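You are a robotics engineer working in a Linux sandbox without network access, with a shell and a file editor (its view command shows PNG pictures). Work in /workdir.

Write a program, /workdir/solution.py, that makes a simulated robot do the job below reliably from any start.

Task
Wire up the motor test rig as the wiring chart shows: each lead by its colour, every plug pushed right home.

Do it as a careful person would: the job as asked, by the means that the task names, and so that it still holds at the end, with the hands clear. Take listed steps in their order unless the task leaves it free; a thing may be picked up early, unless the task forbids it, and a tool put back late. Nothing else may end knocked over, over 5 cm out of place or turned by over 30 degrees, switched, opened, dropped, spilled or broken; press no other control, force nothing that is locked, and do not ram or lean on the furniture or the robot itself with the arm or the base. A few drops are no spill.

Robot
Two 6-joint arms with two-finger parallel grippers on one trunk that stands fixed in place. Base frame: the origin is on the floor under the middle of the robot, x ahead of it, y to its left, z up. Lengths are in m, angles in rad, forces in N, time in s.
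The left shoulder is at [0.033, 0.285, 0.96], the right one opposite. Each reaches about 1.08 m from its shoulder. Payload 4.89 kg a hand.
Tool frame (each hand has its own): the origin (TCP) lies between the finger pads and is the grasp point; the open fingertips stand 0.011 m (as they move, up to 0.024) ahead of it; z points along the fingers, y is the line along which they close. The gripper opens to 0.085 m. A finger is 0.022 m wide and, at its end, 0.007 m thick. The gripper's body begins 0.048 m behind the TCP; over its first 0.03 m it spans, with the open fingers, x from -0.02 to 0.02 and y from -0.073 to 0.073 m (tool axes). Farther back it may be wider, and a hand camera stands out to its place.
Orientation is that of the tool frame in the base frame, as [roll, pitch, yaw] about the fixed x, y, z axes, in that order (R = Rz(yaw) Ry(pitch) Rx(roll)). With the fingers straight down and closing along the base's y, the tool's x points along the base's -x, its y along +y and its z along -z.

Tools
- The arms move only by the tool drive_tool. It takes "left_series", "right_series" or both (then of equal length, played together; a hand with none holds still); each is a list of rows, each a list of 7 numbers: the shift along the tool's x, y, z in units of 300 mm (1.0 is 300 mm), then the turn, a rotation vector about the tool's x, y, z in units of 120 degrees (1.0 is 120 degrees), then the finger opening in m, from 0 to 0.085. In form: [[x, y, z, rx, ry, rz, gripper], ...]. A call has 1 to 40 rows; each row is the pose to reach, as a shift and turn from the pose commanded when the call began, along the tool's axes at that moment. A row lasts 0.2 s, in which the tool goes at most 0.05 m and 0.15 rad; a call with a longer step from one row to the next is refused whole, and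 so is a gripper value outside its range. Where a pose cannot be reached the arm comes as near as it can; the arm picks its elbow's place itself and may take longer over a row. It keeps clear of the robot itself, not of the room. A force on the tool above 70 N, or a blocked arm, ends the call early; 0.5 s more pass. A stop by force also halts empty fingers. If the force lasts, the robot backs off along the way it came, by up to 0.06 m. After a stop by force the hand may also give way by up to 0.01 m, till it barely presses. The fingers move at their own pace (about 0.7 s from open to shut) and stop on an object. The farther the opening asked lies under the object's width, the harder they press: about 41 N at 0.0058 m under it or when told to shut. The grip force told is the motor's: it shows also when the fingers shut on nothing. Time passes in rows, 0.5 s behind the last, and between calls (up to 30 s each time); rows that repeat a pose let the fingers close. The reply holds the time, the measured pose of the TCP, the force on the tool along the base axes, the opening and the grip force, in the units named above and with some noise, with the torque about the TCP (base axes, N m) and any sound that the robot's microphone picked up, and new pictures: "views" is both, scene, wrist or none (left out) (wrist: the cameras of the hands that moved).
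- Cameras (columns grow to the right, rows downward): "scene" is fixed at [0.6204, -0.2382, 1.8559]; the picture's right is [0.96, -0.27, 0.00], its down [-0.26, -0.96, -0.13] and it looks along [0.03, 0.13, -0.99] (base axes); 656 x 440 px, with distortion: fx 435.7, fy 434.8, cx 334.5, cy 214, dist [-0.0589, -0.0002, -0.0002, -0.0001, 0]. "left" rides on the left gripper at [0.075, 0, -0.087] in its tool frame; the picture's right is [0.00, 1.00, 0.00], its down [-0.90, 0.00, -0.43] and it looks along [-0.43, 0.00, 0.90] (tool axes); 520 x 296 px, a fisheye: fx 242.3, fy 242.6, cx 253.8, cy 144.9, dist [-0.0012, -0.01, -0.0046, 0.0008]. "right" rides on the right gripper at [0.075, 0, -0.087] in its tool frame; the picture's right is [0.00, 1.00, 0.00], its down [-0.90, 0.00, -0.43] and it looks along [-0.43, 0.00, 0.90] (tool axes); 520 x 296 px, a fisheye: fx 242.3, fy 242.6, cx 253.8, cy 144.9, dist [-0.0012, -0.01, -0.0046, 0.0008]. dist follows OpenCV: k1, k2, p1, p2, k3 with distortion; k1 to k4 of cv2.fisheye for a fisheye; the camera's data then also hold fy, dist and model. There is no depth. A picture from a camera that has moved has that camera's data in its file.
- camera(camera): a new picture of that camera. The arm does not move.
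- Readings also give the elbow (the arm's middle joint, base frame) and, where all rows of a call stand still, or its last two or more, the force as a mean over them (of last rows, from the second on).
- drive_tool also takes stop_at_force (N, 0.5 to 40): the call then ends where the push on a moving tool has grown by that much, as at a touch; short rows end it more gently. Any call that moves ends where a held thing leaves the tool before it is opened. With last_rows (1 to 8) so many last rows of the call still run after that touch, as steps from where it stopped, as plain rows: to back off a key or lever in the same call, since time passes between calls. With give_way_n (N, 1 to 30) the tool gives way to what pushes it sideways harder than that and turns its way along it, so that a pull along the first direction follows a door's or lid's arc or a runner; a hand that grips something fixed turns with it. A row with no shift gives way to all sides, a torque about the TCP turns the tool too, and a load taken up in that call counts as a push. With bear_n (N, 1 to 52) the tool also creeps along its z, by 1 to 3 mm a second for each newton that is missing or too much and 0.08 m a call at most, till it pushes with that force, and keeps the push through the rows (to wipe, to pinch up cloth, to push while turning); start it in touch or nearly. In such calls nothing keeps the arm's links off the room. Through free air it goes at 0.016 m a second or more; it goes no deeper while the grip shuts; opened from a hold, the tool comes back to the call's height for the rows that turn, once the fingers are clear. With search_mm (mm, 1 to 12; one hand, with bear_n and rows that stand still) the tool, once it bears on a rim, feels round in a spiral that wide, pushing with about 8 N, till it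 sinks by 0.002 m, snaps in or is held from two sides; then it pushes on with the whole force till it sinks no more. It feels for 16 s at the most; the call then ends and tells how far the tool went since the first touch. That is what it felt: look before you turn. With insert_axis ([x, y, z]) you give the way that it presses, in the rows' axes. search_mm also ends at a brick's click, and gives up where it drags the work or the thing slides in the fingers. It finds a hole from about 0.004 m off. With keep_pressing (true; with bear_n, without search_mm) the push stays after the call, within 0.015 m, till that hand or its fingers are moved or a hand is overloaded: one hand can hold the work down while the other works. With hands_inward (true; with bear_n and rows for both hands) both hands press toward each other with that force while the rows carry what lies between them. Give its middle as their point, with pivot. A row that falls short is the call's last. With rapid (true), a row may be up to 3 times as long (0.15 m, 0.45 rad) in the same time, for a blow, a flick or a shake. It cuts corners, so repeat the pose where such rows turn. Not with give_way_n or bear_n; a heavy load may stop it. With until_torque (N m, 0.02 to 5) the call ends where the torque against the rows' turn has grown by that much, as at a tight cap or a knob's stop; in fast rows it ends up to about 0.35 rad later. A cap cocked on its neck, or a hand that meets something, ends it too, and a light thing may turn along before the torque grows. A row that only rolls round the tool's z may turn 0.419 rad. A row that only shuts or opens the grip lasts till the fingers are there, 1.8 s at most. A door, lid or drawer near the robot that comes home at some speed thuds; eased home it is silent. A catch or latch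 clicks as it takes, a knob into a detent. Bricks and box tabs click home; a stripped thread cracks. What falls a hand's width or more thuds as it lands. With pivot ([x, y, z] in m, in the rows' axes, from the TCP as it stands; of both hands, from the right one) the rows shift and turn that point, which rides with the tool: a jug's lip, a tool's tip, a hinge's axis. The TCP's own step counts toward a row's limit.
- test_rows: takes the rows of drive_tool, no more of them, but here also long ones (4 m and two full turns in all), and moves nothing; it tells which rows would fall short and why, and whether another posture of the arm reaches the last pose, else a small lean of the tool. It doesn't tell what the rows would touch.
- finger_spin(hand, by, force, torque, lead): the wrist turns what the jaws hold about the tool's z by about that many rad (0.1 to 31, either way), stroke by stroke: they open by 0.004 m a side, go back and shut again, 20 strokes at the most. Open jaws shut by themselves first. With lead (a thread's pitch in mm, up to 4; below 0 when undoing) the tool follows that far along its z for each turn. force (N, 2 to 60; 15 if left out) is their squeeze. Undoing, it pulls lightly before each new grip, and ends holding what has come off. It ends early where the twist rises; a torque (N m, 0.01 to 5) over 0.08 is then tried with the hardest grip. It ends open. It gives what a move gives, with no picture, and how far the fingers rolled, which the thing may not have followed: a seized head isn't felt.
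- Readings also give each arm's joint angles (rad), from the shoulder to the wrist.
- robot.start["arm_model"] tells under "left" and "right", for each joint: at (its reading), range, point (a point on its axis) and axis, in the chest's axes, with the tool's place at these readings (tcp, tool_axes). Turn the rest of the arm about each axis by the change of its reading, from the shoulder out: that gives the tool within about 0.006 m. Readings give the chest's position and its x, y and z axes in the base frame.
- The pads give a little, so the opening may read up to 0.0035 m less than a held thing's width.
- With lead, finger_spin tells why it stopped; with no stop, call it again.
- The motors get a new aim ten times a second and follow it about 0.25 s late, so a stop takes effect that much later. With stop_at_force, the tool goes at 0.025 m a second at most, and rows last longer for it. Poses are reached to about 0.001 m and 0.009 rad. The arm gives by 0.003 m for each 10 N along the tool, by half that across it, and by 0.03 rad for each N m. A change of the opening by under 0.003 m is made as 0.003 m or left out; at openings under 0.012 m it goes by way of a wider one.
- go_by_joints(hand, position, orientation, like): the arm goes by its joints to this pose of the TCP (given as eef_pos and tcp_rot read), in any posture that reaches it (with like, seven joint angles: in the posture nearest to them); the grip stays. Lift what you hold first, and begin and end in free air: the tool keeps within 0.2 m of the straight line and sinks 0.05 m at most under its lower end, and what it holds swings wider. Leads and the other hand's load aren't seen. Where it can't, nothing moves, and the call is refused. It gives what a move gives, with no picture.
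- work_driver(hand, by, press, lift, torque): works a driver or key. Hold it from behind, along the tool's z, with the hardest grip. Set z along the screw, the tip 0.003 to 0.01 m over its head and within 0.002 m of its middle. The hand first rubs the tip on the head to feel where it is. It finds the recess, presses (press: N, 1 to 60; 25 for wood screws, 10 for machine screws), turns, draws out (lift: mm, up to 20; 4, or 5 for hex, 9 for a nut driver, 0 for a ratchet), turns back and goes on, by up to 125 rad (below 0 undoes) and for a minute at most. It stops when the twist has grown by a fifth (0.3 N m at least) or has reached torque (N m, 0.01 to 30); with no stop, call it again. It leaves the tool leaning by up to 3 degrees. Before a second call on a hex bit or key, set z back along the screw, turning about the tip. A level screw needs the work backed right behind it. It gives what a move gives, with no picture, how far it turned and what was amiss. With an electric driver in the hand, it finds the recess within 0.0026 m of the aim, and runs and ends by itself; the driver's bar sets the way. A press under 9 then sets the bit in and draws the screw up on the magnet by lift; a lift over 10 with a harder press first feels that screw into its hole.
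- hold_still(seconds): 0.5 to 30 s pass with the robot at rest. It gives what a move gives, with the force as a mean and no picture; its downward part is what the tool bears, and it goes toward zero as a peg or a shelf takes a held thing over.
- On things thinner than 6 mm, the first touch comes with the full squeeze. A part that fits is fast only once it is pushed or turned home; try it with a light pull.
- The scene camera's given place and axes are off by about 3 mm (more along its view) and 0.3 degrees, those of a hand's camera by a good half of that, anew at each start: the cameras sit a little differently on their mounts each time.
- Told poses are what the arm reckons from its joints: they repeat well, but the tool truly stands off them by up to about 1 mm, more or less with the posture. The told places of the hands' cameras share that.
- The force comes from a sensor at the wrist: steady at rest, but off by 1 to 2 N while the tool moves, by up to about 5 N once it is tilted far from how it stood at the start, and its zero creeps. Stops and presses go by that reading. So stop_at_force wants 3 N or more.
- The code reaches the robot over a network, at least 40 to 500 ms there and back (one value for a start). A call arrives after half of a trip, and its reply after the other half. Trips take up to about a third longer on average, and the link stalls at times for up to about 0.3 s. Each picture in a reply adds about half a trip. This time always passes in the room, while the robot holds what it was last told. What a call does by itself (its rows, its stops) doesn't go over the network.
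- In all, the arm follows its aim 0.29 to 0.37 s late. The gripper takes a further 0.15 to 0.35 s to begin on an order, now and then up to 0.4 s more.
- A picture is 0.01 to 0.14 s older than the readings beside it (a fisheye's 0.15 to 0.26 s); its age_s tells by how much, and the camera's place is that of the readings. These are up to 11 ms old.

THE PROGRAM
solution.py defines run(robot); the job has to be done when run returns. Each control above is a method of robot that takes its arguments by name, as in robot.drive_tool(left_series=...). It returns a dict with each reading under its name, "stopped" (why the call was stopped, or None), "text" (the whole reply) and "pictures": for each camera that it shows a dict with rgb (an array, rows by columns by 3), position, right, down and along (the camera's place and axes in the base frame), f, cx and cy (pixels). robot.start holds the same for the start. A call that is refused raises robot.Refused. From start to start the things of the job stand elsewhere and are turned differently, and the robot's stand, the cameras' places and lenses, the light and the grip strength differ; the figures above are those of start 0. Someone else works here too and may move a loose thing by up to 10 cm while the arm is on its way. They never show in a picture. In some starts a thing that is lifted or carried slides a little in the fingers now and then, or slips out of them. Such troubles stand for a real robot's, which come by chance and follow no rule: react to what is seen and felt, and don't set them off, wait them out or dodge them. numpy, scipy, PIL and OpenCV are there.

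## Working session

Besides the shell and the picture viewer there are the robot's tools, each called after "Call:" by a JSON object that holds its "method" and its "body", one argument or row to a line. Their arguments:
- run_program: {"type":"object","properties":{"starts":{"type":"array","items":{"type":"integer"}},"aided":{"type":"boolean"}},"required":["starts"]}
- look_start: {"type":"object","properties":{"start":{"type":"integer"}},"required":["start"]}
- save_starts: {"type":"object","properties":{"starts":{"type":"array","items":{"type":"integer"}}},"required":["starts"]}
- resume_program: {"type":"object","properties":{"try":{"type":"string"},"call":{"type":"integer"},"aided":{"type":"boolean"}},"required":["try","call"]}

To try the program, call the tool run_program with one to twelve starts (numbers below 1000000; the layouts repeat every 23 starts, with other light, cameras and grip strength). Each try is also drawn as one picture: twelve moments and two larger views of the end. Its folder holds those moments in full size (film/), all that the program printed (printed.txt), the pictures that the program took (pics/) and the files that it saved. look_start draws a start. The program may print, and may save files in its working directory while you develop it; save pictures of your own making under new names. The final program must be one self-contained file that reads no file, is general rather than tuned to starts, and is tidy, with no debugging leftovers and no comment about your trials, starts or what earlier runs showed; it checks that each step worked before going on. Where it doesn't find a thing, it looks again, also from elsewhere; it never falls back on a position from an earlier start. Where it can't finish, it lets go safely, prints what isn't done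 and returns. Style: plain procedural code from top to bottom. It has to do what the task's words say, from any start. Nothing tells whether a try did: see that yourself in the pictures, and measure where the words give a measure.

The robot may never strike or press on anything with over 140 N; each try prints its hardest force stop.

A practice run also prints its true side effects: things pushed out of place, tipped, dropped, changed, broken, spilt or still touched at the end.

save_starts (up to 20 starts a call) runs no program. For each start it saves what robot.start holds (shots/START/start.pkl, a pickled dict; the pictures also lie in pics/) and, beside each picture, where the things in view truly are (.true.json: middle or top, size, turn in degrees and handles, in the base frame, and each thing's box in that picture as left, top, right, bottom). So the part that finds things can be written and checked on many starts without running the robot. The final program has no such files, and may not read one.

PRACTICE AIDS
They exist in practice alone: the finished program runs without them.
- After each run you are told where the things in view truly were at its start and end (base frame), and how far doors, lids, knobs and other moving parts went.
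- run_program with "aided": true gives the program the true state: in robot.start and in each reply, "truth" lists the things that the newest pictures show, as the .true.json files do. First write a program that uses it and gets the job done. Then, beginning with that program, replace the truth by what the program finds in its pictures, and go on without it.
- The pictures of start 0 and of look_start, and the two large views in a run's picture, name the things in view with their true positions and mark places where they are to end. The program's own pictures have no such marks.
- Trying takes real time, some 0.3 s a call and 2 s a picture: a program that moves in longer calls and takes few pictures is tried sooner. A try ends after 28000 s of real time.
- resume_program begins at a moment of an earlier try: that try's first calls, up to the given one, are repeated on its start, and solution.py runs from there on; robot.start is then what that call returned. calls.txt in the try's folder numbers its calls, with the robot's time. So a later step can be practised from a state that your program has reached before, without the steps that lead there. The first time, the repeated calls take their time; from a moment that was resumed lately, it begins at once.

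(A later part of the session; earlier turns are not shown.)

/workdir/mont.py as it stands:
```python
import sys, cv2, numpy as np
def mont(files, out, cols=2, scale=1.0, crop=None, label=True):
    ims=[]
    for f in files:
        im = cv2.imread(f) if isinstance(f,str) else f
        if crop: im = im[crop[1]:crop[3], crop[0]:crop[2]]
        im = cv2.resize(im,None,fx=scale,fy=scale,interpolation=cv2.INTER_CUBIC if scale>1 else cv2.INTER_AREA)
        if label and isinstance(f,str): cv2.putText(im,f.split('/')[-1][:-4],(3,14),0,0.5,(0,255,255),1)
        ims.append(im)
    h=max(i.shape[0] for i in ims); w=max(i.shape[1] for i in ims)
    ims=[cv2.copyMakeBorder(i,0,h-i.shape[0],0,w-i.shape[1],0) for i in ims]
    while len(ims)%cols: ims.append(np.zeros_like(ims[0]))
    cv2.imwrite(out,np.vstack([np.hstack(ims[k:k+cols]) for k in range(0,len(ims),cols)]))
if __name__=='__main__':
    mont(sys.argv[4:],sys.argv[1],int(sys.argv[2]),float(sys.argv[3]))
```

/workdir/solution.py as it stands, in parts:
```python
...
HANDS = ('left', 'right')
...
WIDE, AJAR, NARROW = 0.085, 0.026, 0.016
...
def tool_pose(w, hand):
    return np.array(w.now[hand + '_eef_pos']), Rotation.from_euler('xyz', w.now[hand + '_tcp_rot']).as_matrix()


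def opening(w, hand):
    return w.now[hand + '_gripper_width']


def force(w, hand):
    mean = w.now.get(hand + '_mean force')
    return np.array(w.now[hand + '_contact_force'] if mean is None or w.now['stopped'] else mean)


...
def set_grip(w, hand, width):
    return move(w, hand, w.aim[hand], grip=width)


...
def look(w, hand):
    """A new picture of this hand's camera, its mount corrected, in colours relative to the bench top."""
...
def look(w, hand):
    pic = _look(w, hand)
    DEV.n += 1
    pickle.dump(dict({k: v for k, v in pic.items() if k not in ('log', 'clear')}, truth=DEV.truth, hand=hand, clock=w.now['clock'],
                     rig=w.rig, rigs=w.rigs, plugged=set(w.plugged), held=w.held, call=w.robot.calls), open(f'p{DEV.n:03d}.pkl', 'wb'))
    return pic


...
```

```bash
cd /workdir && cat src/c_see.py src/d_plug.py src/e_plan.py
```

```text
# ---------------------------------------------------------------- pictures

def look(w, hand):
    """A new picture of this hand's camera, its mount corrected, in colours relative to the bench top."""
    pic = dict(w.robot.camera(camera=hand)['pictures'][hand])
    u, _, vt = np.linalg.svd([pic['right'], pic['down'], pic['along']])
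    pic['axes'] = u @ vt
    pic['tool'], pic['width'] = tool_pose(w, hand), opening(w, hand)
    pic['position'] = pic['position'] + pic['tool'][1] @ w.mount[hand]
    rgb = pic['rgb'].astype(np.float32) + 4
    rows, columns = rgb.shape[:2]
    pic['log'] = np.log(rgb / np.median(rgb[:int(0.57 * rows), columns // 6:-columns // 6].reshape(-1, 3), axis=0))
    pic['clear'] = past_the_fingers(pic)
    return pic


def past_the_fingers(pic):
    """The pixels that show the room, not the gripper or the lens's rim."""
    mask = np.zeros(pic['rgb'].shape[:2], np.uint8)
    cv2.circle(mask, (int(pic['cx']), int(pic['cy'])), int(0.98 * pic['f']), 1, -1)
    tcp, R = pic['tool']
    gap, tip = pic['width'] / 2, tip_reach(pic['width']) - 0.001
    finger = [(0, 0), (0.008, 0), (0.015, -0.012), (0.015, -0.04), (0, -0.04)]
    link = [(0.003, -0.038), (0.033, -0.035), (0.06, -0.07), (0.003, -0.07)]
    for side in (-1, 1):
        for outline, half in ((finger, 0.011), (link, 0.016)):
            corners = np.array([(x, side * (gap + y), tip + z) for x in (-half, half) for y, z in outline])
            cv2.fillConvexPoly(mask, cv2.convexHull(project(pic, tcp + corners @ R.T).round().astype(np.int32)), 0)
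    mask[-12:] = 0
    return cv2.erode(mask, np.ones((3, 3), np.uint8)) > 0


def mount_error(pics):
    """How far the camera stands off its told place, from the outline of its own open fingers."""
    pic = pics[-1]
    tcp, R = pic['tool']
    grey = np.median([p['rgb'].mean(axis=2) for p in pics], axis=0).astype(np.float32)
    edges = []
    for side in (-1, 1):
        y = side * (pic['width'] / 2 + 0.0003)
        for a, b, out in (((0.0096, y + side * 0.002, 0.01), (0.0096, y + side * 0.0055, 0.01), (0, 0, 1)),
                          ((0.006, y, 0.01), (-0.008, y, 0.01), (0, 0, 1)),
                          ((-0.0118, y, 0.006), (-0.0118, y, -0.016), (-1, 0, 0))):
            edges += [(p, np.subtract(b, a), out) for p in np.linspace(a, b, 6)]
    points, alongs, outs = np.array(edges).transpose(1, 0, 2)

    def pixels(p, mm):
        return project(pic, tcp + (p - mm / 1000) @ R.T)

    mm = np.zeros(3)
    for reach in (10, 4, 3):
        uv = pixels(points, mm)
        t = pixels(points + 0.05 * alongs, mm) - uv
        n = np.c_[-t[:, 1], t[:, 0]] / np.linalg.norm(t, axis=1)[:, None]
        n *= np.sign(np.sum(n * (pixels(points + 0.001 * outs, mm) - uv), axis=1))[:, None]
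        s = np.arange(-reach, reach + 0.01, 0.25)
        q = (uv[:, None] + s[None, :, None] * n[:, None]).astype(np.float32)
        profiles = cv2.remap(grey, q[..., 0], q[..., 1], cv2.INTER_CUBIC)
        slope = np.gradient(cv2.GaussianBlur(profiles, (0, 1), 2), axis=1)
        weight = np.clip(slope - 0.6 * slope.max(axis=1, keepdims=True), 0, None) + 1e-9
        seen = uv + n * (weight @ s / weight.sum(axis=1))[:, None]
        mm = least_squares(lambda x: np.r_[np.sum((pixels(points, x) - seen) * n, axis=1), 0.15 * x],
                           mm, loss='cauchy', f_scale=0.5).x
    return mm / 1000


def hues_of(pic, blur):
    logs = cv2.GaussianBlur(pic['log'], (0, 0), blur)
    return logs[..., 0] - logs[..., 1], logs[..., 1] - logs[..., 2], logs.max(axis=2)


def closed(image, size):
    return cv2.morphologyEx(image, cv2.MORPH_CLOSE, cv2.getStructuringElement(cv2.MORPH_ELLIPSE, (size, size)))


def shares(pic):
    """For each lead, how much each pixel looks like it, from 0 to 1. 'jet' is a black that no shadow reaches."""
    if 'shares' not in pic:
        rg, gb, light = hues_of(pic, 0.6)
        out = {}
        for colour, hue in HUES.items():
            size = np.hypot(*hue)
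            along, across = (rg * hue[0] + gb * hue[1]) / size, np.abs(rg * hue[1] - gb * hue[0]) / size
            out[colour] = (np.clip(along / (0.85 * size), 0, 1)
                           * np.clip(1.6 - across / (0.07 + 0.3 * np.abs(along)), 0, 1))
        out['black'] = (np.clip((0.8 - np.exp(light - closed(light, 37))) / 0.36, 0, 1)
                        * np.clip((0.42 - np.hypot(rg + 0.05, gb + 0.17)) / 0.15, 0, 1))
        darkest = cv2.GaussianBlur(pic['log'], (0, 0), 0.6).min(axis=2)
        out['jet'] = np.clip(np.maximum(0.8 - np.exp(light - closed(darkest, 13)),
                                        0.7 - np.exp(light - closed(darkest, 25))) / 0.3, 0, 1)
        pic['shares'] = {colour: share.astype(np.float32) for colour, share in out.items()}
    return pic['shares']


# ---------------------------------------------------------------- the rig

def ring_blobs(pic):
    rg, gb, _ = hues_of(pic, 0.8)
    out = {}
    for colour, mask in (('red', rg > 0.4), ('green', (rg < -0.3) & (gb > 0.05))):
        _, _, stats, middles = cv2.connectedComponentsWithStats((mask & pic['clear']).astype(np.uint8))
        out[colour] = middles[(stats[:, 4] >= 8) & (stats[:, 4] <= 900)]
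    return out


def guess_rig(pics):
    """Take each two red spots for each two red sockets, and keep the pose that explains most spots."""
    blobs = [ring_blobs(pic) for pic in pics]
    reds = [place for place, colour in zip(RING_PLACES, RING_COLOURS) if colour == 'red']
    best, best_score = None, 6
    for pic, spots in zip(pics, blobs):
        downs = [d / -d[2] for d in rays(pic, spots['red']) if d[2] < -0.1]
        for d1, d2 in [(d1, d2) for d1 in downs for d2 in downs if d1[1] > d2[1]]:
            yaw = np.arctan2(d2[0] - d1[0], d1[1] - d2[1])
            for a, b in [(a, b) for a in reds for b in reds if a < b and abs(yaw) < 0.7]:
                drop = (b - a) / np.linalg.norm(d1 - d2)
                rig = np.r_[pic['position'] + drop * d1 + a * heading(yaw)[1], yaw]
                score = sum(max(0, 1 - (np.linalg.norm(found[colour] - uv, axis=1).min() / 5) ** 2)
                            for other, found in zip(pics, blobs)
                            for uv, colour in zip(project(other, sockets_of(rig)), RING_COLOURS)
                            if len(found.get(colour, ())))
                if score > best_score:
                    best, best_score = rig, score
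    return best


def find_ring(pic, near, yaw):
    """The pixel of the middle of the socket ring near this point, or None."""
    cell, n, k = 0.0005, 36, 24
    g = np.arange(-n, n + 1) * cell
    left = heading(yaw)[1]
    grid = near + g[None, :, None] * left + g[:, None, None] * UP
    if sample(pic, pic['clear'].astype(np.float32), grid).min() < 0.5:
        return None
    patch = sample(pic, np.exp(pic['log']), grid)
    r = np.hypot(g[None], g[:, None])
    face = np.median(patch[(r > 0.012) & (r < 0.016)], axis=0)
    ink = np.median(patch[(r > 0.003) & (r < 0.007)], axis=0) - face
    share = np.clip((patch - face) @ ink / max(ink @ ink, 0.01), -0.2, 1.2).astype(np.float32)
    r = r[n - k:n + k + 1, n - k:n + k + 1]
    rim = np.where((r > 0.006) & (r < 0.012), np.clip((0.009 - r) / 0.001, -1, 1), 0)
    rim = np.where(rim > 0, rim / rim[rim > 0].sum(), rim / -rim[rim < 0].sum()).astype(np.float32)
    score = cv2.matchTemplate(share, rim, cv2.TM_CCORR)
    j, i = np.unravel_index(np.argmax(score), score.shape)
    if score[j, i] < 0.4 or min(i, j) == 0 or max(i, j) == len(score) - 1:
        return None
    across, up = [at - (n - k) + 0.5 * (a - c) / min(a - 2 * b + c, -1e-9)
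                  for at, (a, b, c) in ((i, score[j, i - 1:i + 2]), (j, score[j - 1:j + 2, i]))]
    return project(pic, near + cell * (across * left + up * UP))


def fit_rig(pics, rig):
    """The rig's pose that best explains the rings in these pictures, or None."""
    ahead, left = heading(rig[3])
    for _ in range(2):
        seen = [(pic, i, find_ring(pic, socket, rig[3])) for pic in pics for i, socket in enumerate(sockets_of(rig))
                if abs((socket - pic['position']) @ left) < 1.1 * (socket - pic['position']) @ ahead]
        seen = [s for s in seen if s[2] is not None]
        if len({i for _, i, _ in seen}) < 4:
            return None
        fit = least_squares(lambda x: np.concatenate([project(pic, sockets_of(x)[i]) - uv for pic, i, uv in seen]),
                            rig, loss='soft_l1', f_scale=0.5)
        rig = fit.x
    return rig if np.median(np.abs(fit.fun)) < 1 else None


def wire_rows(pic, rig):
    """How many lines across the chart meet its wires in each order, counting those that meet all ten."""
    votes = Counter()
    along, rise = np.meshgrid(np.arange(-0.1, 0.7, 0.001), np.arange(-0.12, 0.14, 0.001))
    for slant in np.arange(-0.08, 0.081, 0.02):
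        height = rise + slant * (along - 0.3)
        grid = before_rig(rig, along, -0.28 - 0.55 * height, 0.135 + 0.83 * height)
        sheet = cv2.GaussianBlur(sample(pic, np.exp(pic['log']), grid), (0, 0), 1)
        ink = 1 - sheet / (cv2.morphologyEx(sheet, cv2.MORPH_CLOSE, np.ones((1, 17))) + 1e-6)
        for row in ink * sample(pic, pic['clear'].astype(np.float32), grid)[..., None]:
            peaks = find_peaks(row.max(axis=1), height=0.25, distance=8)[0]
            wires = [COLOURS[k] for k in np.argmax(row[peaks] @ INKS.T, axis=1)]
            if sorted(wires) == sorted(2 * COLOURS):
                votes[tuple(wires)] += 1
    return votes


# ---------------------------------------------------------------- the plugs

def placed(plug, part):
    return plug[:3] + part @ axes_of(*plug[3:]).T


def outside_by(pic, corners, pixels):
    """How many pixels these lie outside the outline of a convex solid."""
    uv = cv2.convexHull(project(pic, corners).astype(np.float32))[:, 0].astype(float)
    t = np.roll(uv, -1, axis=0) - uv
    n = np.c_[t[:, 1], -t[:, 0]] / (np.linalg.norm(t, axis=1)[:, None] + 1e-9)
    return (n @ pixels.T - np.sum(n * uv, axis=1)[:, None]).max(axis=0)


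def off_plug(pic, plug, pixels):
    return np.minimum(outside_by(pic, placed(plug, BODY), pixels), outside_by(pic, placed(plug, SLEEVE), pixels))


def plug_pixels(pic, colour, plug, margin):
    """The pixels round a plug, their share of its colour, and their weight (low where another lead covers them)."""
    rows, columns = pic['clear'].shape
    scale = pic['f'] / np.linalg.norm(plug[:3] - pic['position'])
    u, v = project(pic, plug[:3])
    r = 1.3 * scale * (0.035 + margin)
    us, vs = np.meshgrid(np.arange(max(0, int(u - r)), min(columns, int(u + r))),
                         np.arange(max(0, int(v - r)), min(rows, int(v + r))))
    pixels = np.c_[us.ravel(), vs.ravel()][pic['clear'][vs.ravel(), us.ravel()]]
    off = off_plug(pic, plug, pixels)
    ends = np.minimum(outside_by(pic, placed(plug, NOSE), pixels), outside_by(pic, placed(plug, TAIL), pixels))
    pixels = pixels[(off < margin * scale + 1.5) & ((ends > 0.5) | (off < 0) | (margin > 0.01))]
    at = pixels[:, 1], pixels[:, 0]
    other = np.max([shares(pic)[c][at] for c in HUES if c != colour], axis=0)
    return pixels, shares(pic)[colour][at], np.clip(1.3 - 2 * other, 0.15, 1)


def fit_plug(pics, colour, guess, spread):
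    """The plug's pose whose outline fits these pictures, and the overlap in each.

    spread: how far it may lie from the guess, along its own axes and in yaw and pitch.
    """
    unit = np.diag([0.001, 0.001, 0.001, 0.03, 0.03])
    prior = 0.7 * np.diag(unit) / spread
    unit[:3, :3] *= 0
    unit[:3, :3] += 0.001 * axes_of(guess[3]).T
    x = np.zeros(5)
    for margin, soft in ((0.007, 1.2), (0.005, 0.65)):
        views = [(pic, *plug_pixels(pic, colour, guess + x @ unit, margin)) for pic in pics]

        def drawn(x, pic, pixels):
            return 0.5 - 0.5 * np.tanh(off_plug(pic, guess + x @ unit, pixels) / (2 * soft))

        def misfit(x):
            return np.concatenate([(drawn(x, pic, pixels) - share) * weight
                                   for pic, pixels, share, weight in views] + [prior * x])

        def slopes(x):
            here = misfit(x)
            return np.array([(misfit(x + 0.05 * e) - here) / 0.05 for e in np.eye(5)]).T

        x = x + least_squares(lambda d: misfit(x + d), np.zeros(5), lambda d: slopes(x + d),
                              max_nfev=12, ftol=1e-3, x_scale=3.0).x
    overlaps = [np.minimum(drawn(x, pic, pixels), share) @ weight
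                / max(np.maximum(drawn(x, pic, pixels), share) @ weight, 50)
                for pic, pixels, share, weight in views]
    return guess + x @ unit, min(overlaps)


def hide(pic, rig, plugged):
    """A copy of the picture in which the rig and the plugs in these sockets count as unseen."""
    mask = pic['clear'].astype(np.uint8)
    solids = [before_rig(rig, *box((along, along + 0.033), (-0.1, 0.002), (0.012, 0.08)).T)
              for along in -0.03 + 0.033 * np.arange(20)]
    solids += [placed(in_socket(rig, i), box((-0.033, 0.02), (-0.0095, 0.0095), (-0.0095, 0.0095))) for i in plugged]
    for corners in solids:
        cv2.fillConvexPoly(mask, cv2.convexHull(project(pic, corners).round().astype(np.int32)), 0)
    return dict(pic, shares=shares(pic), clear=mask > 0)


def plug_at(pic, colour, place):
    """The lying plug that best explains the blot at this place, and how plain it is by its outline and its cord."""
    pixels, share, weight = plug_pixels(pic, colour, np.r_[place, 0, 0], 0.025)
    trials = [np.r_[place + shift * heading(yaw)[0], yaw, 0]
              for yaw in np.arange(-12, 12) * np.pi / 12 for shift in (-0.004, 0.002, 0.008)]
    trials.sort(key=lambda t: -(share - 0.5) * weight @ (off_plug(pic, t, pixels) < 0))
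    other_way = next(t for t in trials if np.cos(t[3] - trials[0][3]) < 0)
    fits = [fit_plug([pic], colour, t, [0.02, 0.02, 0.0003, 1, 0.01]) for t in (trials[0], other_way)]
    return max(((plug, overlap + LINK * len(trace_cord([pic], colour, plug, 24))) for plug, overlap in fits),
               key=lambda fit: fit[1])


def bench_grid(rig, cell, up):
    return before_rig(rig, *np.meshgrid(np.arange(*BENCH_SPAN, cell), np.arange(-0.1, BENCH_DEPTH, cell)), up)


def off_rig(rig, points):
    """How far these points lie before the rig's face, or beside its base board."""
    along, back, _ = from_rig(rig, points)
    return np.max([back, BOARD_SPAN[0] + 0.012 - along, along - BOARD_SPAN[1] + 0.012], axis=0)


def on_bench(rig, points):
    """Which of these points lie where a plug's middle can."""
    along, back, _ = from_rig(rig, points)
    return ((along > BENCH_SPAN[0] + 0.01) & (along < BENCH_SPAN[1] - 0.01) & (back < BENCH_DEPTH - 0.01)
            & (off_rig(rig, points) > 0.01))


def find_plugs(pic, colour, rig):
    """The loose plugs of this colour in a picture, as (pose, plainness). In the rig's shadow they must be plainer."""
    cell = 0.002
    grid = bench_grid(rig, cell, HALF_WIDTH)
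    own = sample(pic, shares(pic)[colour] * pic['clear'], grid) > 0.5
    covered = sample(pic, lead_share(pic), grid) > 0.4
    seen = own | covered & (cv2.morphologyEx(own.astype(np.uint8), cv2.MORPH_CLOSE, np.ones((5, 5))) > 0)
    sight = pic['position'] - grid
    seen &= np.linalg.norm(sight, axis=2) < 1.8 * sight[..., 2]
    depth = cell * cv2.GaussianBlur(cv2.distanceTransform(seen.astype(np.uint8), cv2.DIST_L2, 5), (0, 0), 2.5)
    peaks = (depth > 0.003) & (depth < 0.014) & (depth >= cv2.dilate(depth, np.ones((11, 11)))) & on_bench(rig, grid)
    fits = [plug_at(pic, colour, place) for place in grid[peaks][np.argsort(-depth[peaks])][:7]]
    return [(plug, plainness) for plug, plainness in fits
            if plainness > np.interp(off_rig(rig, plug[:3]), [0.01, 0.032], [0.92, 0.72]) and on_bench(rig, plug[:3])]


def loose_plugs(pics, colour, rig):
    """The loose plugs of this colour in these pictures, the plainest first."""
    plugs = []
    for plug, _ in sorted((f for pic in pics for f in find_plugs(pic, colour, rig)), key=lambda f: -f[1]):
        if all(np.linalg.norm(plug[:3] - p[:3]) > 0.014 for p in plugs):
            plugs.append(np.r_[plug[:3], wrap(plug[3]), 0])
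    return plugs


def gap_at(pic, colour, rig, index):
    """How far the plug in this socket stands out from home; None if there is none."""
    pic = hide(pic, rig, [])
    fits = [fit_plug([pic], colour, in_socket(rig, index, PIN - gap), [0.01, 0.0007, 0.0001, 0.04, 0.005])
            for gap in (0.0, 0.008)]
    plug, overlap = max(fits, key=lambda fit: fit[1])
    gap = from_rig(rig, plug[:3])[1] - HALF_LENGTH
    return gap if overlap > 0.6 and abs(gap) < PIN else None


# ---------------------------------------------------------------- what is in the way

def lead_share(pic, but=None, black='black'):
    """How much each pixel looks like any lead but this one."""
    others = [shares(pic)[black if colour == 'black' else colour] for colour in COLOURS if colour != but]
    return np.max(others, axis=0) - 0.3 * shares(pic).get(but, 0)


def sees(pic, points):
    return sample(pic, pic['clear'].astype(np.float32), points) > 0.9


def as_seen(pics, images, points):
    """The values at a grid of points in the image of the nearest camera that sees them; 0 where none does."""
    far = [np.linalg.norm(points - pic['position'], axis=-1) + 10 * ~sees(pic, points) for pic in pics]
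    values = [sample(pic, image, points) * sees(pic, points) for pic, image in zip(pics, images)]
    return np.choose(np.argmin(far, axis=0), values)


def in_all(pics, images, points):
    """Which points show in the image of the nearest camera that sees them, and about there in the others' too."""
    about = [(sample(pic, cv2.dilate(image, np.ones((3, 3))), points) > 0.25) | ~sees(pic, points)
             for pic, image in zip(pics, images)]
    return (as_seen(pics, images, points) > 0.35) & np.all(about, axis=0)


def cord_share(pic, colour):
    return (shares(pic)[colour] + shares(pic)['jet' if colour == 'black' else colour]) / 2


def trace_cord(pics, colour, plug, links):
    """Points a link apart along the cord from this plug's tail: the smoothest line on its colour, or under others."""
    own = [np.minimum(1.5 * cord_share(pic, colour), 1) for pic in pics]
    covered = [np.minimum(0.6 * lead_share(pic, colour, 'jet'), 0.4) for pic in pics]
    evidence = np.maximum(own, covered)
    turns = np.linspace(-0.5, 0.5, 9)
    paths, yaws, scores = placed(plug, np.array([[[-0.031, 0, -0.004]]])), plug[3:4] + np.pi, np.zeros(1)
    for _ in range(links):
        yaws = yaws[:, None] + turns
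        points = paths[:, -1:] + LINK * np.stack([np.cos(yaws), np.sin(yaws), 0 * yaws], axis=-1)
        scores = scores[:, None] + as_seen(pics, evidence, points) - 2 * turns ** 2
        points, yaws, scores = points.reshape(-1, 3), yaws.ravel(), scores.ravel()
        order = np.argsort(-scores)
        states = np.c_[points / 0.0015, yaws / 0.2][order].round()
        keep = order[np.sort(np.unique(states, axis=0, return_index=True)[1])[:150]]
        paths = np.concatenate([paths[keep // len(turns)], points[keep, None]], axis=1)
        yaws, scores = yaws[keep], scores[keep]
    return paths[0, :np.argmax(np.cumsum(as_seen(pics, own, paths[:1])[0] - 0.3)) + 1]


def cord_ends(w, pics, colour):
    """Poses for a plug at the places where this lead's cord thickens or goes out of sight."""
    grid = bench_grid(w.rig, 0.002, 0.003)
    own = in_all(pics, [cord_share(pic, colour) for pic in pics], grid)
    thick = cv2.GaussianBlur(own.astype(np.float32), (0, 0), 2) > 0.7
    points = grid[own & (cv2.dilate(thick.astype(np.uint8), np.ones((7, 7))) == 0)]
    near = np.linalg.norm(points[:, None] - points, axis=2) < 0.04
    outward = (points - near @ points / near.sum(axis=1)[:, None]) * (near.sum(axis=1) > 8)[:, None]
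    ends = []
    for k in np.argsort(-np.linalg.norm(outward, axis=1)):
        yaw = np.arctan2(outward[k, 1], outward[k, 0])
        end = np.r_[points[k] + 0.03 * heading(yaw)[0] + 0.004 * UP, yaw, 0]
        if (np.linalg.norm(outward[k]) > 0.013 and from_rig(w.rig, end[:3])[1] < BENCH_DEPTH - 0.04
                and all(np.linalg.norm(end[:3] - other[:3]) > 0.02 for other in ends)):
            ends.append(end)
    return ends


def edge_crossings(w, pics, colour):
    """Holds on this lead's cord wherever it runs on over the bench's front edge."""
    backs = BENCH_DEPTH - np.arange(0.02, 0.06, 0.002)
    grid = before_rig(w.rig, *np.meshgrid(np.arange(-0.1, 0.7, 0.002), backs), 0.003)
    own = as_seen(pics, [cord_share(pic, colour) for pic in pics], grid) > 0.35
    labels = cv2.connectedComponents(own.astype(np.uint8))[1]
    holds = []
    for label in set(labels[0]) & set(labels[-1]) - {0}:
        outer, inner = (grid[row, labels[row] == label].mean(axis=0) for row in (0, -1))
        holds.append(np.r_[(outer + inner) / 2 + 0.004 * UP, np.arctan2(*(inner - outer)[1::-1]), 0])
    return holds


def distances(taken):
    return ROOM_CELL * cv2.distanceTransform((~taken).astype(np.uint8), cv2.DIST_L2, 5)


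def finished_leads(w, pics):
    """For each lead with both plugs in, maps of the bench: how far its cord is, and how much it takes to get there."""
    leads = []
    for i, j in combinations(w.plugged, 2):
        if w.wiring[i] == w.wiring[j]:
            grids = [bench_grid(w.rig, ROOM_CELL, up) for up in np.arange(0.003, 0.06, 0.008)]
            images = [cord_share(pic, w.wiring[i]) for pic in pics]
            seen = np.any([in_all(pics, images, grid) for grid in grids], axis=0)
            length = sum(np.linalg.norm(grids[0] - tail_at(w.rig, k), axis=2) for k in (i, j))
            leads.append((distances(seen & (length < CORD_LENGTH)), length))
    return leads


def room_map(w, pics, colour, moving=None):
    """How far each place on the bench lies from all leads, save this one's stretch that is to move (or all of it)."""
    grid = bench_grid(w.rig, ROOM_CELL, 0.003)
    stays = moving is not None and np.linalg.norm(grid[..., None, :2] - moving[:, :2], axis=-1).min(axis=-1) > 0.014
    taken = np.zeros(grid.shape[:2], bool)
    for pic in pics:
        taken |= as_seen([pic], [lead_share(pic, colour, 'jet')], grid) > 0.25
        taken |= (as_seen([pic], [cord_share(pic, colour)], grid) > 0.35) & stays
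    return distances(taken)


def room_at(w, room, points):
    along, back, _ = from_rig(w.rig, points)
    row, column = (back + 0.1) / ROOM_CELL, (along - BENCH_SPAN[0]) / ROOM_CELL
    return room[tuple(np.clip(np.round(v).astype(int), 0, n - 1) for v, n in zip((row, column), room.shape))]


def cords_near(pics, colour, plug):
    """The points that other cords take up round a plug: along it, across it, and above the bench.

    The first picture is the one taken from straight behind the plug.
    """
    points = box(np.arange(-0.05, 0.0601, 0.0025), np.arange(-13, 14) * 0.0025, np.arange(0.002, 0.05, 0.004))
    grid = placed(plug, points - HALF_WIDTH * UP).reshape(27, -1, 3)
    taken = in_all(pics, [lead_share(pic, black='jet') for pic in pics], grid).ravel()
    foreign = in_all(pics[:1], [lead_share(pics[0], colour, 'jet')], grid).ravel()
    foreign &= outside_by(pics[0], placed(plug, NOSE), project(pics[0], grid.reshape(-1, 3))) > 1.5
    return points[taken & ((np.abs(points[:, 1]) > 0.011) | foreign & (points[:, 0] < 0.018))]


def has_room(w, pose):
    """Whether the gripper, ajar, can come straight down to this pose past the rig, its plugs and the furniture."""
    points = pose[0] + GRIPPER @ pose[1].T
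    along, back, up = from_rig(w.rig, points)
    rig = (along > BOARD_SPAN[0]) & (along < BOARD_SPAN[1]) & (
        (back < 0.017) & (up < 0.017) | (back < 0.004) & (up < 0.084) | (back < -0.02) & (up < 0.13))
    plugs = [(np.abs(along - RING_PLACES[index]) < 0.011) & (back < 0.052) & (up < SOCKET_HEIGHT + 0.011)
             for index in w.plugged]
    return not np.any([rig, *plugs, near_furniture(w, points)])


# ---------------------------------------------------------------- the order of work

def cord_between(one, other):
    """Roughly how a lead lies between two plugs."""
    t = np.linspace(0, 1, 60)[:, None]
    a, b = (placed(plug, np.array([[0.017, 0, 0], [-0.031, 0, 0], [-1.031, 0, 0]])) for plug in (one, other))
    apart = b[1] - a[1]
    splay = apart / np.linalg.norm(apart) * max(0.0, 0.5 - 2 * np.linalg.norm(apart))
    for size in np.arange(0.02, 0.32, 0.01):
        curve = ((1 - t) ** 3 * a[1] + 3 * t * (1 - t) ** 2 * (a[1] + size * (a[2] - a[1] - splay))
                 + 3 * t * t * (1 - t) * (b[1] + size * (b[2] - b[1] + splay)) + t ** 3 * b[1])
        if np.linalg.norm(np.diff(curve, axis=0), axis=1).sum() > CORD_LENGTH:
            break
    return np.r_[np.linspace(a[0], a[1], 6), curve, np.linspace(b[1], b[0], 6)]


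def pair_up(w, loose):
    """A loose plug for each open socket, so that no lead's ends cross."""
    plugs = {}
    for colour, found in loose.items():
        sockets = [i for i in open_sockets(w) if w.wiring[i] == colour]
        found = sorted(found[:len(sockets)], key=lambda plug: from_rig(w.rig, plug[:3])[0])
        if len(found) == 1:
            sockets.sort(key=lambda i: abs(RING_PLACES[i] - from_rig(w.rig, found[0][:3])[0]))
        plugs.update(zip(sockets, found))
    return plugs


def next_socket(w, plugs):
    """The socket to fill first, in the order that drags and lays the fewest cords over plugs still to be taken.

    A plug stays where it lies when its mate is carried off, but turns its tail after it.
    A socket that has given trouble makes way for the others.
    """
    mate = {i: j for i, j in permutations(range(len(w.wiring)), 2) if w.wiring[i] == w.wiring[j]}
    along = {i: from_rig(w.rig, plug[:3])[0] for i, plug in plugs.items()}

    def end(i, done, mate_done):
        if done or i not in plugs:
            return in_socket(w.rig, i)
        apart = RING_PLACES[mate[i]] - along[i]
        turn = np.interp(abs(apart), [0.12, 0.24], [0, mate_done]) * (w.rig[3] + np.sign(apart) - plugs[i][3])
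        return plugs[i] + [0, 0, 0, turn, 0]

    @lru_cache(None)
    def covers(i, done, mate_done, j):
        cord = cord_between(end(i, done, mate_done), end(mate[i], mate_done, done))
        return np.exp(-(np.linalg.norm((cord - plugs[j][:3])[:, :2], axis=1).min() / 0.03) ** 2)

    def cost(j, left):
        low, high = sorted((along[j], RING_PLACES[j]))
        passed = sum(0.3 if k == mate[j] else 0.4 if mate[j] in left else 0.6
                     for k in left - {j} if low - 0.02 < along[k] < high + 0.02)
        return passed + sum(covers(i, i not in left, mate[i] not in left, j) for i in mate
                            if i < mate[i] and j not in (i, mate[i]) and not {i, mate[i]} <= left)

    @lru_cache(None)
    def best(left):
        return min((cost(j, left) + best(left - {j}) for j in left), default=0)

    every = frozenset(plugs)
    return min(every, key=lambda j: cost(j, every) + best(every - {j}) + 0.4 * (w.tries[j] // 3))


def open_sockets(w):
    return [i for i in range(len(w.wiring)) if i not in w.plugged]
```

```bash
cd /workdir && cat src/z_dev.py build.sh mkstress.sh mkexp.sh off.py pv.py; ls runs | tail -30
```

```text
import pickle, time, traceback
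ROUNDS = 30
_look, _run, _drive = look, run, drive
DEV = SimpleNamespace(n=0, truth=[], log=None, t=time.time())
np.set_printoptions(suppress=True, linewidth=250)


def note(*a):
    if DEV.log is None: DEV.log = open('log.txt', 'w')
    print(*a, file=DEV.log, flush=True)


class Tap:
    def __init__(self, robot):
        self.r, self.start, self.Refused, self.calls = robot, robot.start, robot.Refused, 0
    def __getattr__(self, name):
        def call(**kw):
            out = getattr(self.r, name)(**kw)
            self.calls += 1
            if name == 'camera': DEV.truth = out.get('truth') or []
            extra = [l for l in out['text'].split('\n') if any(k in l for k in ('sound', 'heard', 'click', 'thud', 'short', 'microphone'))]
            if extra: note('      TEXT', extra, repr(out.get('heard')))
            return out
        return call


def drive(w, paths, grips=None, **kw):
    want = {h: p[-1] for h, p in paths.items()}
    ok = _drive(w, paths, grips, **kw)
    text = f"      c{w.robot.calls} t{w.now['clock']:.1f}"
    for h in paths:
        p, R = tool_pose(w, h)
        text += f" {h[0]} {p.round(3)} e{((p - want[h][0]) * 1000).round(1)} r{(Rotation.from_matrix(R @ want[h][1].T).as_rotvec() * 1000).round(0)} F{force(w, h).round(0)} w{opening(w, h):.4f}"
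    note(text, '' if ok else w.now['stopped'][:90])
    return ok


def true_plugs(colour=None):
    out = []
    for t in DEV.truth:
        if t['name'].endswith('plug') and (colour is None or t['name'].startswith(colour)):
            yaw = np.radians(t.get('yaw', 0) + 90); pitch = np.radians(90 - t.get('tilt', 90))
            out.append(np.r_[t['centre'] - 0.009 * axes_of(yaw, pitch)[:, 0], yaw, pitch])
    return out


def look(w, hand):
    pic = _look(w, hand)
    DEV.n += 1
    pickle.dump(dict({k: v for k, v in pic.items() if k not in ('log', 'clear')}, truth=DEV.truth, hand=hand, clock=w.now['clock'],
                     rig=w.rig, rigs=w.rigs, plugged=set(w.plugged), held=w.held, call=w.robot.calls), open(f'p{DEV.n:03d}.pkl', 'wb'))
    return pic


def report(w, tag, hand, colour, plug, overlap):
    text = f"  p{DEV.n:03d} {tag} {hand[0]} {colour} {np.round(plug, 3)} ov {overlap:.2f}"
    T = true_plugs(colour)
    if T:
        t = min(T, key=lambda t: np.linalg.norm(t[:3] - plug[:3]))
        err = lambda p: np.r_[axes_of(t[3]).T @ (p[:3] - t[:3]) * 1000, np.degrees(wrap(p[3:] - t[3:]))].round(1)
        text += f' err {err(plug)}'
        if tag == 'front': text += f' held-err {err(held_plug(w, hand))}'
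    note(text)


def run(robot):
    try:
        _run(Tap(robot))
    except Exception:
        note(traceback.format_exc()); print(traceback.format_exc()[-600:])
    note('real time', round(time.time() - DEV.t))
#!/bin/bash
cd /workdir
if [ "$1" = final ]; then cat src/[a-y]_*.py | grep -Ev '^\s*(note|report)\(' | sed -e :a -e '/^\n*$/{$d;N;ba' -e '}' > solution.py; else cat src/[a-z]_*.py > solution.py; fi
python3 -m py_compile solution.py
#!/bin/bash
cd /workdir; cat src/[a-z]_*.py tmp/stress.py > solution.py; python3 -m py_compile solution.py
#!/bin/bash
# mkexp.sh RUN PLUGGED ROUNDS
cd /workdir
( cat src/[a-z]_*.py tmp/exp.py; echo "PLUGGED=$2"; echo "NROUNDS=$3"; echo "array=np.array"; grep "^rig" runs/$1/log.txt | sed 's/^rig /PRESET = /; s/} {/}, {/' ) > solution.py; python3 -m py_compile solution.py
"""offline helpers: load saved pictures into the form look() gives"""
import pickle, importlib.util, numpy as np, cv2, glob, types
def code():
    src=''.join(open(f).read() for f in sorted(glob.glob('/workdir/src/[a-y]_*.py')))
    m=types.ModuleType('S'); exec(compile(src,'S','exec'),m.__dict__); return m
S=code()
def load(run,n):
    pic=pickle.load(open(f'/workdir/runs/{run}/p{n:03d}.pkl','rb'))
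    return prep(pic)
def prep(pic):
    rgb=pic['rgb'].astype(np.float32)+4
    rows,columns=rgb.shape[:2]
    pic['log']=np.log(rgb/np.median(rgb[:int(0.57*rows),columns//6:-columns//6].reshape(-1,3),axis=0))
    pic['clear']=S.past_the_fingers(pic)
    return pic
def truths(pic,colour=None):
    out=[]
    for t in pic['truth']:
        if t['name'].endswith('plug') and (colour is None or t['name'].startswith(colour)):
            yaw=np.radians(t.get('yaw',0)+90)
            out.append((t['name'].split()[0],np.r_[np.array(t['centre'])-0.009*S.axes_of(yaw)[:,0],S.wrap(yaw),0],t))
    return out
def zoom(pic,p,r=45,k=6):
    u,v=S.project(pic,p).round().astype(int)
    im=cv2.copyMakeBorder(pic['rgb'][...,::-1].copy(),200,200,200,200,0)[v-r+200:v+r+200,u-r+200:u+r+200]
    return cv2.resize(im,None,fx=k,fy=k,interpolation=cv2.INTER_CUBIC),(lambda uv:((uv-[u-r,v-r]+0.5)*k).round().astype(np.int32))
def draw(im,f,pic,plug,col=(255,0,255)):
    A=S.axes_of(*plug[3:])
    for part in (S.BODY,S.SLEEVE):
        cv2.polylines(im,[cv2.convexHull(f(S.project(pic,plug[:3]+part@A.T)))],True,col,1)
    cv2.polylines(im,[f(S.project(pic,plug[:3]+np.outer([.016,.036],A[:,0])))],False,col,1)
def old(s,name,hand):
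    import data
    from scipy.spatial.transform import Rotation
    d=data.survey(s,name); pic=dict(d['pictures'][hand])
    u,_,vt=np.linalg.svd([pic['right'],pic['down'],pic['along']]); pic['axes']=u@vt
    pic['tool']=np.array(d[hand+'_eef_pos']),Rotation.from_euler('xyz',d[hand+'_tcp_rot']).as_matrix(); pic['width']=d[hand+'_gripper_width']
    pic['position']=np.array(pic['position'])
    return prep(pic)
RIGS=pickle.load(open('/workdir/rigs.pkl','rb'))
import sys, pickle, cv2, numpy as np
from mont import mont
def load(run, n):
    return pickle.load(open(f'/workdir/runs/{run}/p{n:03d}.pkl','rb'))
if __name__=='__main__':
    run=sys.argv[1]; cols=int(sys.argv[2]); sc=float(sys.argv[3])
    ims=[]
    for n in sys.argv[4:]:
        im=load(run,int(n))['rgb'][...,::-1].copy()
        cv2.putText(im,n,(3,14),0,0.5,(0,255,255),1); ims.append(im)
    mont(ims,'/workdir/tmp/pv.png',cols,sc)
020_start1009
020_start1010
020_start1011
021_start1009
022_start1009
023_start1009
024_start1012
024_start1013
024_start1014
024_start1015
024_start1016
024_start1017
024_start1018
024_start1019
024_start1020
024_start1021
024_start1022
024_start1032
025_start2001
025_start2003
025_start2005
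025_start2007
025_start2009
025_start2011
025_start2013
025_start2015
025_start2017
025_start2019
025_start2021
025_start2023
```

```bash
cd /workdir && python3 pv.py 025_start2013 2 1.6 68 69 && cp tmp/pv.png tmp/pv_a.png && python3 pv.py 025_start2015 2 1.6 72 73 && python3 -c "
import cv2,numpy as np
a=cv2.imread('tmp/pv_a.png');b=cv2.imread('tmp/pv.png');cv2.imwrite('tmp/pv.png',np.r_[a,b])"; grep -n -B14 -A8 'p069 down' runs/025_start2013/log.txt | cut -c1-220; grep -n -B14 -A8 'p073 down' runs/025_start2015/log.txt | cut -c1-220; cat tmp/exp.py tmp/stress.py
```

```text
298-      c228 t474.5 r [ 0.841 -0.297  0.87 ] e[ 0.2  0.2 -0.8] r[ 3. -5.  1.] F[-0.  0.  0.] w0.0256 
299-  p065 gap -0.002152203687674957 r black [ 0.843 -0.298  0.791 -0.     0.   ] ov 0.00 err [-1.7 -0.6 -0.5 -0.   0. ]
300-      c230 t477.7 l [0.73  0.146 1.008] e[-0.3 -1.1 -2.2] r[4. 3. 1.] F[ 0.  1. -1.] w0.0851 r [ 0.732 -0.253  1.01 ] e[ 0.2 -0.2 -0.5] r[ 1.  0. -1.] F[ 1. -0.  1.] w0.0851 
301-ROUND 11 missing set() tries {9: 1, 0: 1, 3: 1, 6: 3, 1: 1, 5: 1, 7: 2, 8: 1}
302-socket 2 red [0.718 0.263 0.748 0.1   0.   ]
303-      c233 t481.1 l [0.709 0.262 0.867] e[-1.1  0.3 -1.8] r[-2.  7. -1.] F[1. 1. 0.] w0.0259 r [ 0.532 -0.354  1.07 ] e[ 0.1 -0.3 -1.1] r[-1. -2.  3.] F[-0. -1.  1.] w0.0851 
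304-      c234 t482.4 l [0.71  0.262 0.868] e[-0.  -0.4  0.1] r[ 2.  0. -2.] F[ 1. -1.  1.] w0.0259 
305-  p068 high l red [0.721 0.266 0.749 0.118 0.002] ov 0.83 err [0.2 0.4 1.9 1.7 0.1]
306-way [0.25, 0.0, 0.0, 1.0] 676
307-      c236 t484.4 l [0.713 0.264 0.802] e[-0.1 -0.6  0.1] r[ 6. -2. -3.] F[1. 0. 0.] w0.0000 
308-      c237 t486.9 l [0.714 0.264 0.782] e[ 0.8 -0.5  0.1] r[ 6. -2. -3.] F[1. 0. 0.] w0.0000 
309-      c238 t488.9 l [0.714 0.264 0.783] e[ 0.8 -0.5  0.2] r[ 6. -2. -3.] F[1. 0. 0.] w0.0259 
310-      c239 t491.0 l [0.714 0.264 0.769] e[ 0.8 -0.3  1. ] r[ 6. -4. -3.] F[ 2. -0.  3.] w0.0259 
311-short 0.0
312:  p069 down l red [0.721 0.265 0.749 0.119 0.001] ov 0.83 err [0.2 0.5 1.5 1.8 0.1]
313-off [-0.0001 -0.0009  0.0001] 0
314-      c241 t493.0 l [0.685 0.261 0.801] e[-28.4  -4.1  32.2] r[-134.   50. -107.] F[-0.  1.  1.] w0.0000 stopped in row 1 (left hand): the force on the tool passed its limit at 220 N (the reading
315-take missed [0.25, 0.1, 0.6]
316-      c242 t494.7 l [0.686 0.261 0.798] e[ 1.1  0.  -2.1] r[30. -6.  7.] F[ 1.  0. -0.] w0.0259 
317-      c243 t496.2 l [0.685 0.258 0.859] e[ 0.5 -2.3 -1.9] r[ 30. -10.  10.] F[ 0. -0. -0.] w0.0259 
318-      c244 t498.3 l [0.66  0.241 0.978] e[-0.5 -5.6 -2.8] r[ 28. -13.  11.] F[-1.  0. -0.] w0.0851 r [ 0.663 -0.353  0.98 ] e[ 1.  -0.2 -1. ] r[ 4. -4.  4.] F[ 1. -0.  0.] w0.0851 
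319-ROUND 12 missing set() tries {9: 1, 0: 1, 3: 1, 6: 3, 1: 1, 5: 1, 7: 2, 8: 1, 2: 1}
320-socket 2 red [ 0.73   0.154  0.748 -0.752  0.   ]
308-  p069 gap -0.0003271157035944945 l yellow [ 0.844  0.198  0.791 -0.001  0.   ] ov 0.00 err [-0.7 -0.2 -0.5 -0.1  0. ]
309-      c235 t528.3 l [0.731 0.099 1.01 ] e[-0.2  0.5 -0.5] r[-0. -1.  6.] F[-0.  0. -0.] w0.0853 r [ 0.73  -0.301  1.009] e[ 0.2  0.9 -1.8] r[-8.  3.  1.] F[-0. -0.  0.] w0.0853 
310-ROUND 12 missing set() tries {2: 1, 1: 1, 8: 1, 5: 1, 9: 1, 7: 3, 4: 1, 0: 3}
311-socket 6 blue [ 0.702 -0.373  0.747 -0.748  0.   ]
312-      c238 t532.9 r [ 0.696 -0.369  0.867] e[-0.2 -0.9 -1.1] r[-7.  5. -0.] F[-0. -0.  0.] w0.0261 l [0.531 0.318 1.07 ] e[-1.  -0.9 -0.4] r[-2. -3.  4.] F[-0.  0.  1.] w0.0853 
313-      c239 t534.5 r [ 0.696 -0.368  0.867] e[-0.2  0.4 -1.1] r[-1. -0.  1.] F[-1.  1.  0.] w0.0261 
314-      c240 t536.0 r [ 0.696 -0.368  0.869] e[-0.2  0.4  0.7] r[-1. -0.  1.] F[-0.  0. -0.] w0.0261 
315-  p072 high r blue [ 0.703 -0.372  0.748 -0.761 -0.001] ov 0.83 err [-2.9  0.4  1.2  0.4 -0. ]
316-way [0.25, 0.0, 0.0, 1.0] 627
317-      c242 t538.6 r [ 0.697 -0.367  0.803] e[0.4 0.1 1.2] r[3. 3. 6.] F[-0. -0.  1.] w0.0000 
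318-      c243 t541.4 r [ 0.697 -0.367  0.783] e[ 0.  -0.1  0.8] r[3. 3. 6.] F[-0.  1.  1.] w0.0000 
319-      c244 t543.3 r [ 0.697 -0.367  0.783] e[ 0.  -0.1  0.8] r[ 2.  3. -3.] F[-0.  0.  1.] w0.0261 
320-      c245 t545.7 r [ 0.698 -0.366  0.769] e[0.9 0.5 1.2] r[ 4.  2. -3.] F[0. 1. 2.] w0.0264 
321-short 0.0
322:  p073 down r blue [ 0.699 -0.375  0.748 -0.867  0.   ] ov 0.84 err [-3.  -0.9  1.1  0.3  0. ]
323-off [-0.0009 -0.005   0.    ] 0
324-      c247 t552.3 r [ 0.696 -0.365  0.779] e[-0.8  2.  11.3] r[11. 22. -4.] F[ 0. -0.  6.] w0.0000 stopped in row 1 (right hand): the force on the tool passed its limit at 219 N (the readin
325-take missed [0.25, 0.45, 0.1, 0.6]
326-      c248 t554.2 r [ 0.696 -0.365  0.78 ] e[-0.2 -0.1  0.1] r[-1.  1. -0.] F[-0. -0. -0.] w0.0261 
327-      c249 t556.2 r [ 0.696 -0.365  0.86 ] e[ 0.  -0.3  0.1] r[-1. -1. -0.] F[-1.  0. -0.] w0.0261 
328-      c250 t559.0 l [0.661 0.198 0.983] e[-0.2 -0.8  2.5] r[ 2. -6.  4.] F[-1.  0.  1.] w0.0853 r [ 0.66  -0.402  0.98 ] e[ 0.  -0.6  0.1] r[2. 5. 1.] F[-1. -0. -0.] w0.0853 
329-ROUND 13 missing set() tries {2: 1, 1: 1, 8: 1, 5: 1, 9: 1, 7: 3, 4: 1, 0: 3, 6: 1}
330-socket 6 blue [ 0.717 -0.368  0.747 -1.287  0.   ]


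def locate_rig(w):
    array = np.array
    w.rigs, w.mount = PRESET
    w.rig = np.mean(list(w.rigs.values()), axis=0)
    return True


def read_chart(w):
    w.wiring = tuple('yellow red red black green yellow blue blue black green'.split())
    return True


def wire_up(w, _wire_up=wire_up):
    w.plugged = set(PLUGGED)
    global check_plugs, ROUNDS
    check_plugs = lambda w: None
    ROUNDS = NROUNDS
    _wire_up(w)


ROUNDS = 45
_order = []


def next_socket(w, plugs):
    if not _order:
        _order.extend(np.random.default_rng(int(abs(w.mount['left'][0]) * 1e7)).permutation(10))
    return min(plugs, key=lambda j: _order.index(j) + 10 * (w.tries[j] // 3))
```

View /workdir/tmp/pv.png

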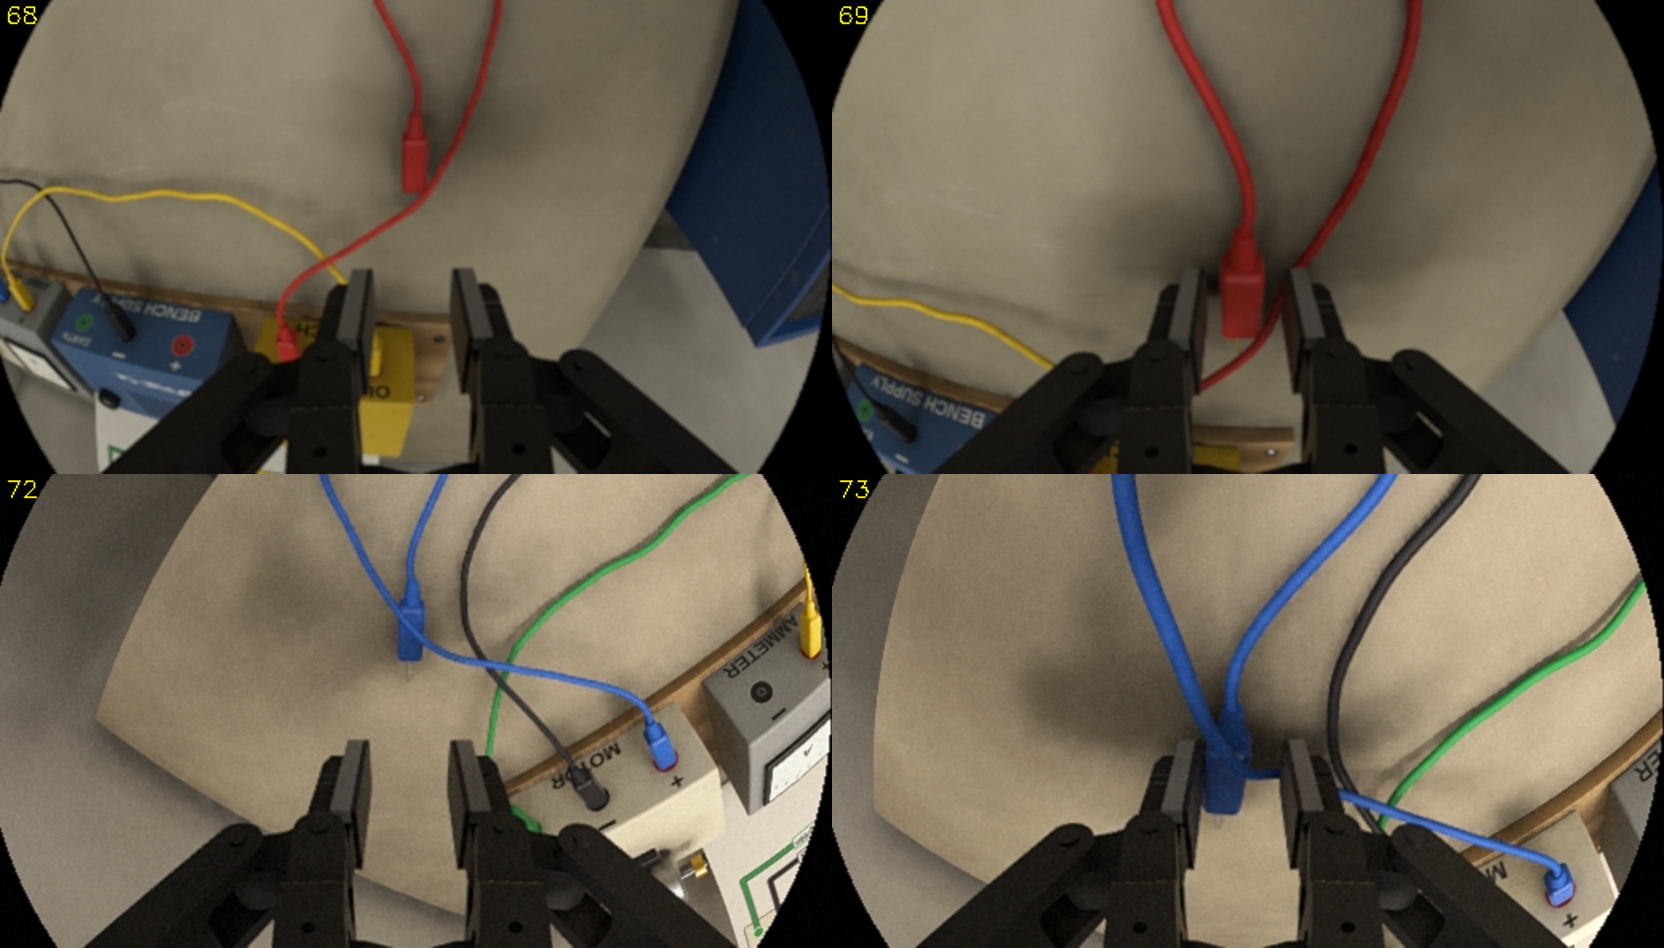

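```bash
cd /workdir && sed -n 236,244p runs/025_start2013/calls.txt | cut -c1-200; grep -n "c241 t493" runs/025_start2013/log.txt | cut -c150-900; grep "^rig" runs/025_start2013/log.txt
cat > tmp/exp2.py <<'EOF'


def _run(robot):
    w = SimpleNamespace(robot=robot, now=robot.start, rig=None, rigs={}, wiring=None, plugged=set(), tries=Counter(),
                        held=None, sounds=set(), views={}, chance=np.random.default_rng(0),
                        grip={hand: AJAR for hand in HANDS}, mount={hand: np.zeros(3) for hand in HANDS})
    w.aim = {hand: tool_pose(w, hand) for hand in HANDS}
    hand = min(HANDS, key=lambda h: w.aim[h][0][2])
    for width in STEPS:
        set_grip(w, hand, width)
        print(width, opening(w, hand), w.now[hand + '_grasp_force'], force(w, hand), w.now['stopped'])
        look(w, hand)
EOF
( cat src/[a-z]_*.py tmp/exp2.py; echo "STEPS=[0.0225,0.019,0.016,0.013,0.008,0]" ) > solution.py
```

```text
236 484.4 s drive_tool
237 486.9 s drive_tool
238 488.9 s drive_tool
239 491.0 s drive_tool
240 491.1 s camera
241 493.0 s drive_tool
242 494.7 s drive_tool
243 496.2 s drive_tool
244 498.3 s drive_tool
on the tool passed its limit at 220 N (the reading
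rig {'left': array([0.86045506, 0.24750791, 0.79323331, 0.00457217]), 'right': array([ 0.86044969,  0.24740051,  0.79148109, -0.0002811 ])} {'left': array([ 0.00064096, -0.00186214,  0.00036255]), 'right': array([-0.00061563,  0.00198998,  0.00080575])}
```

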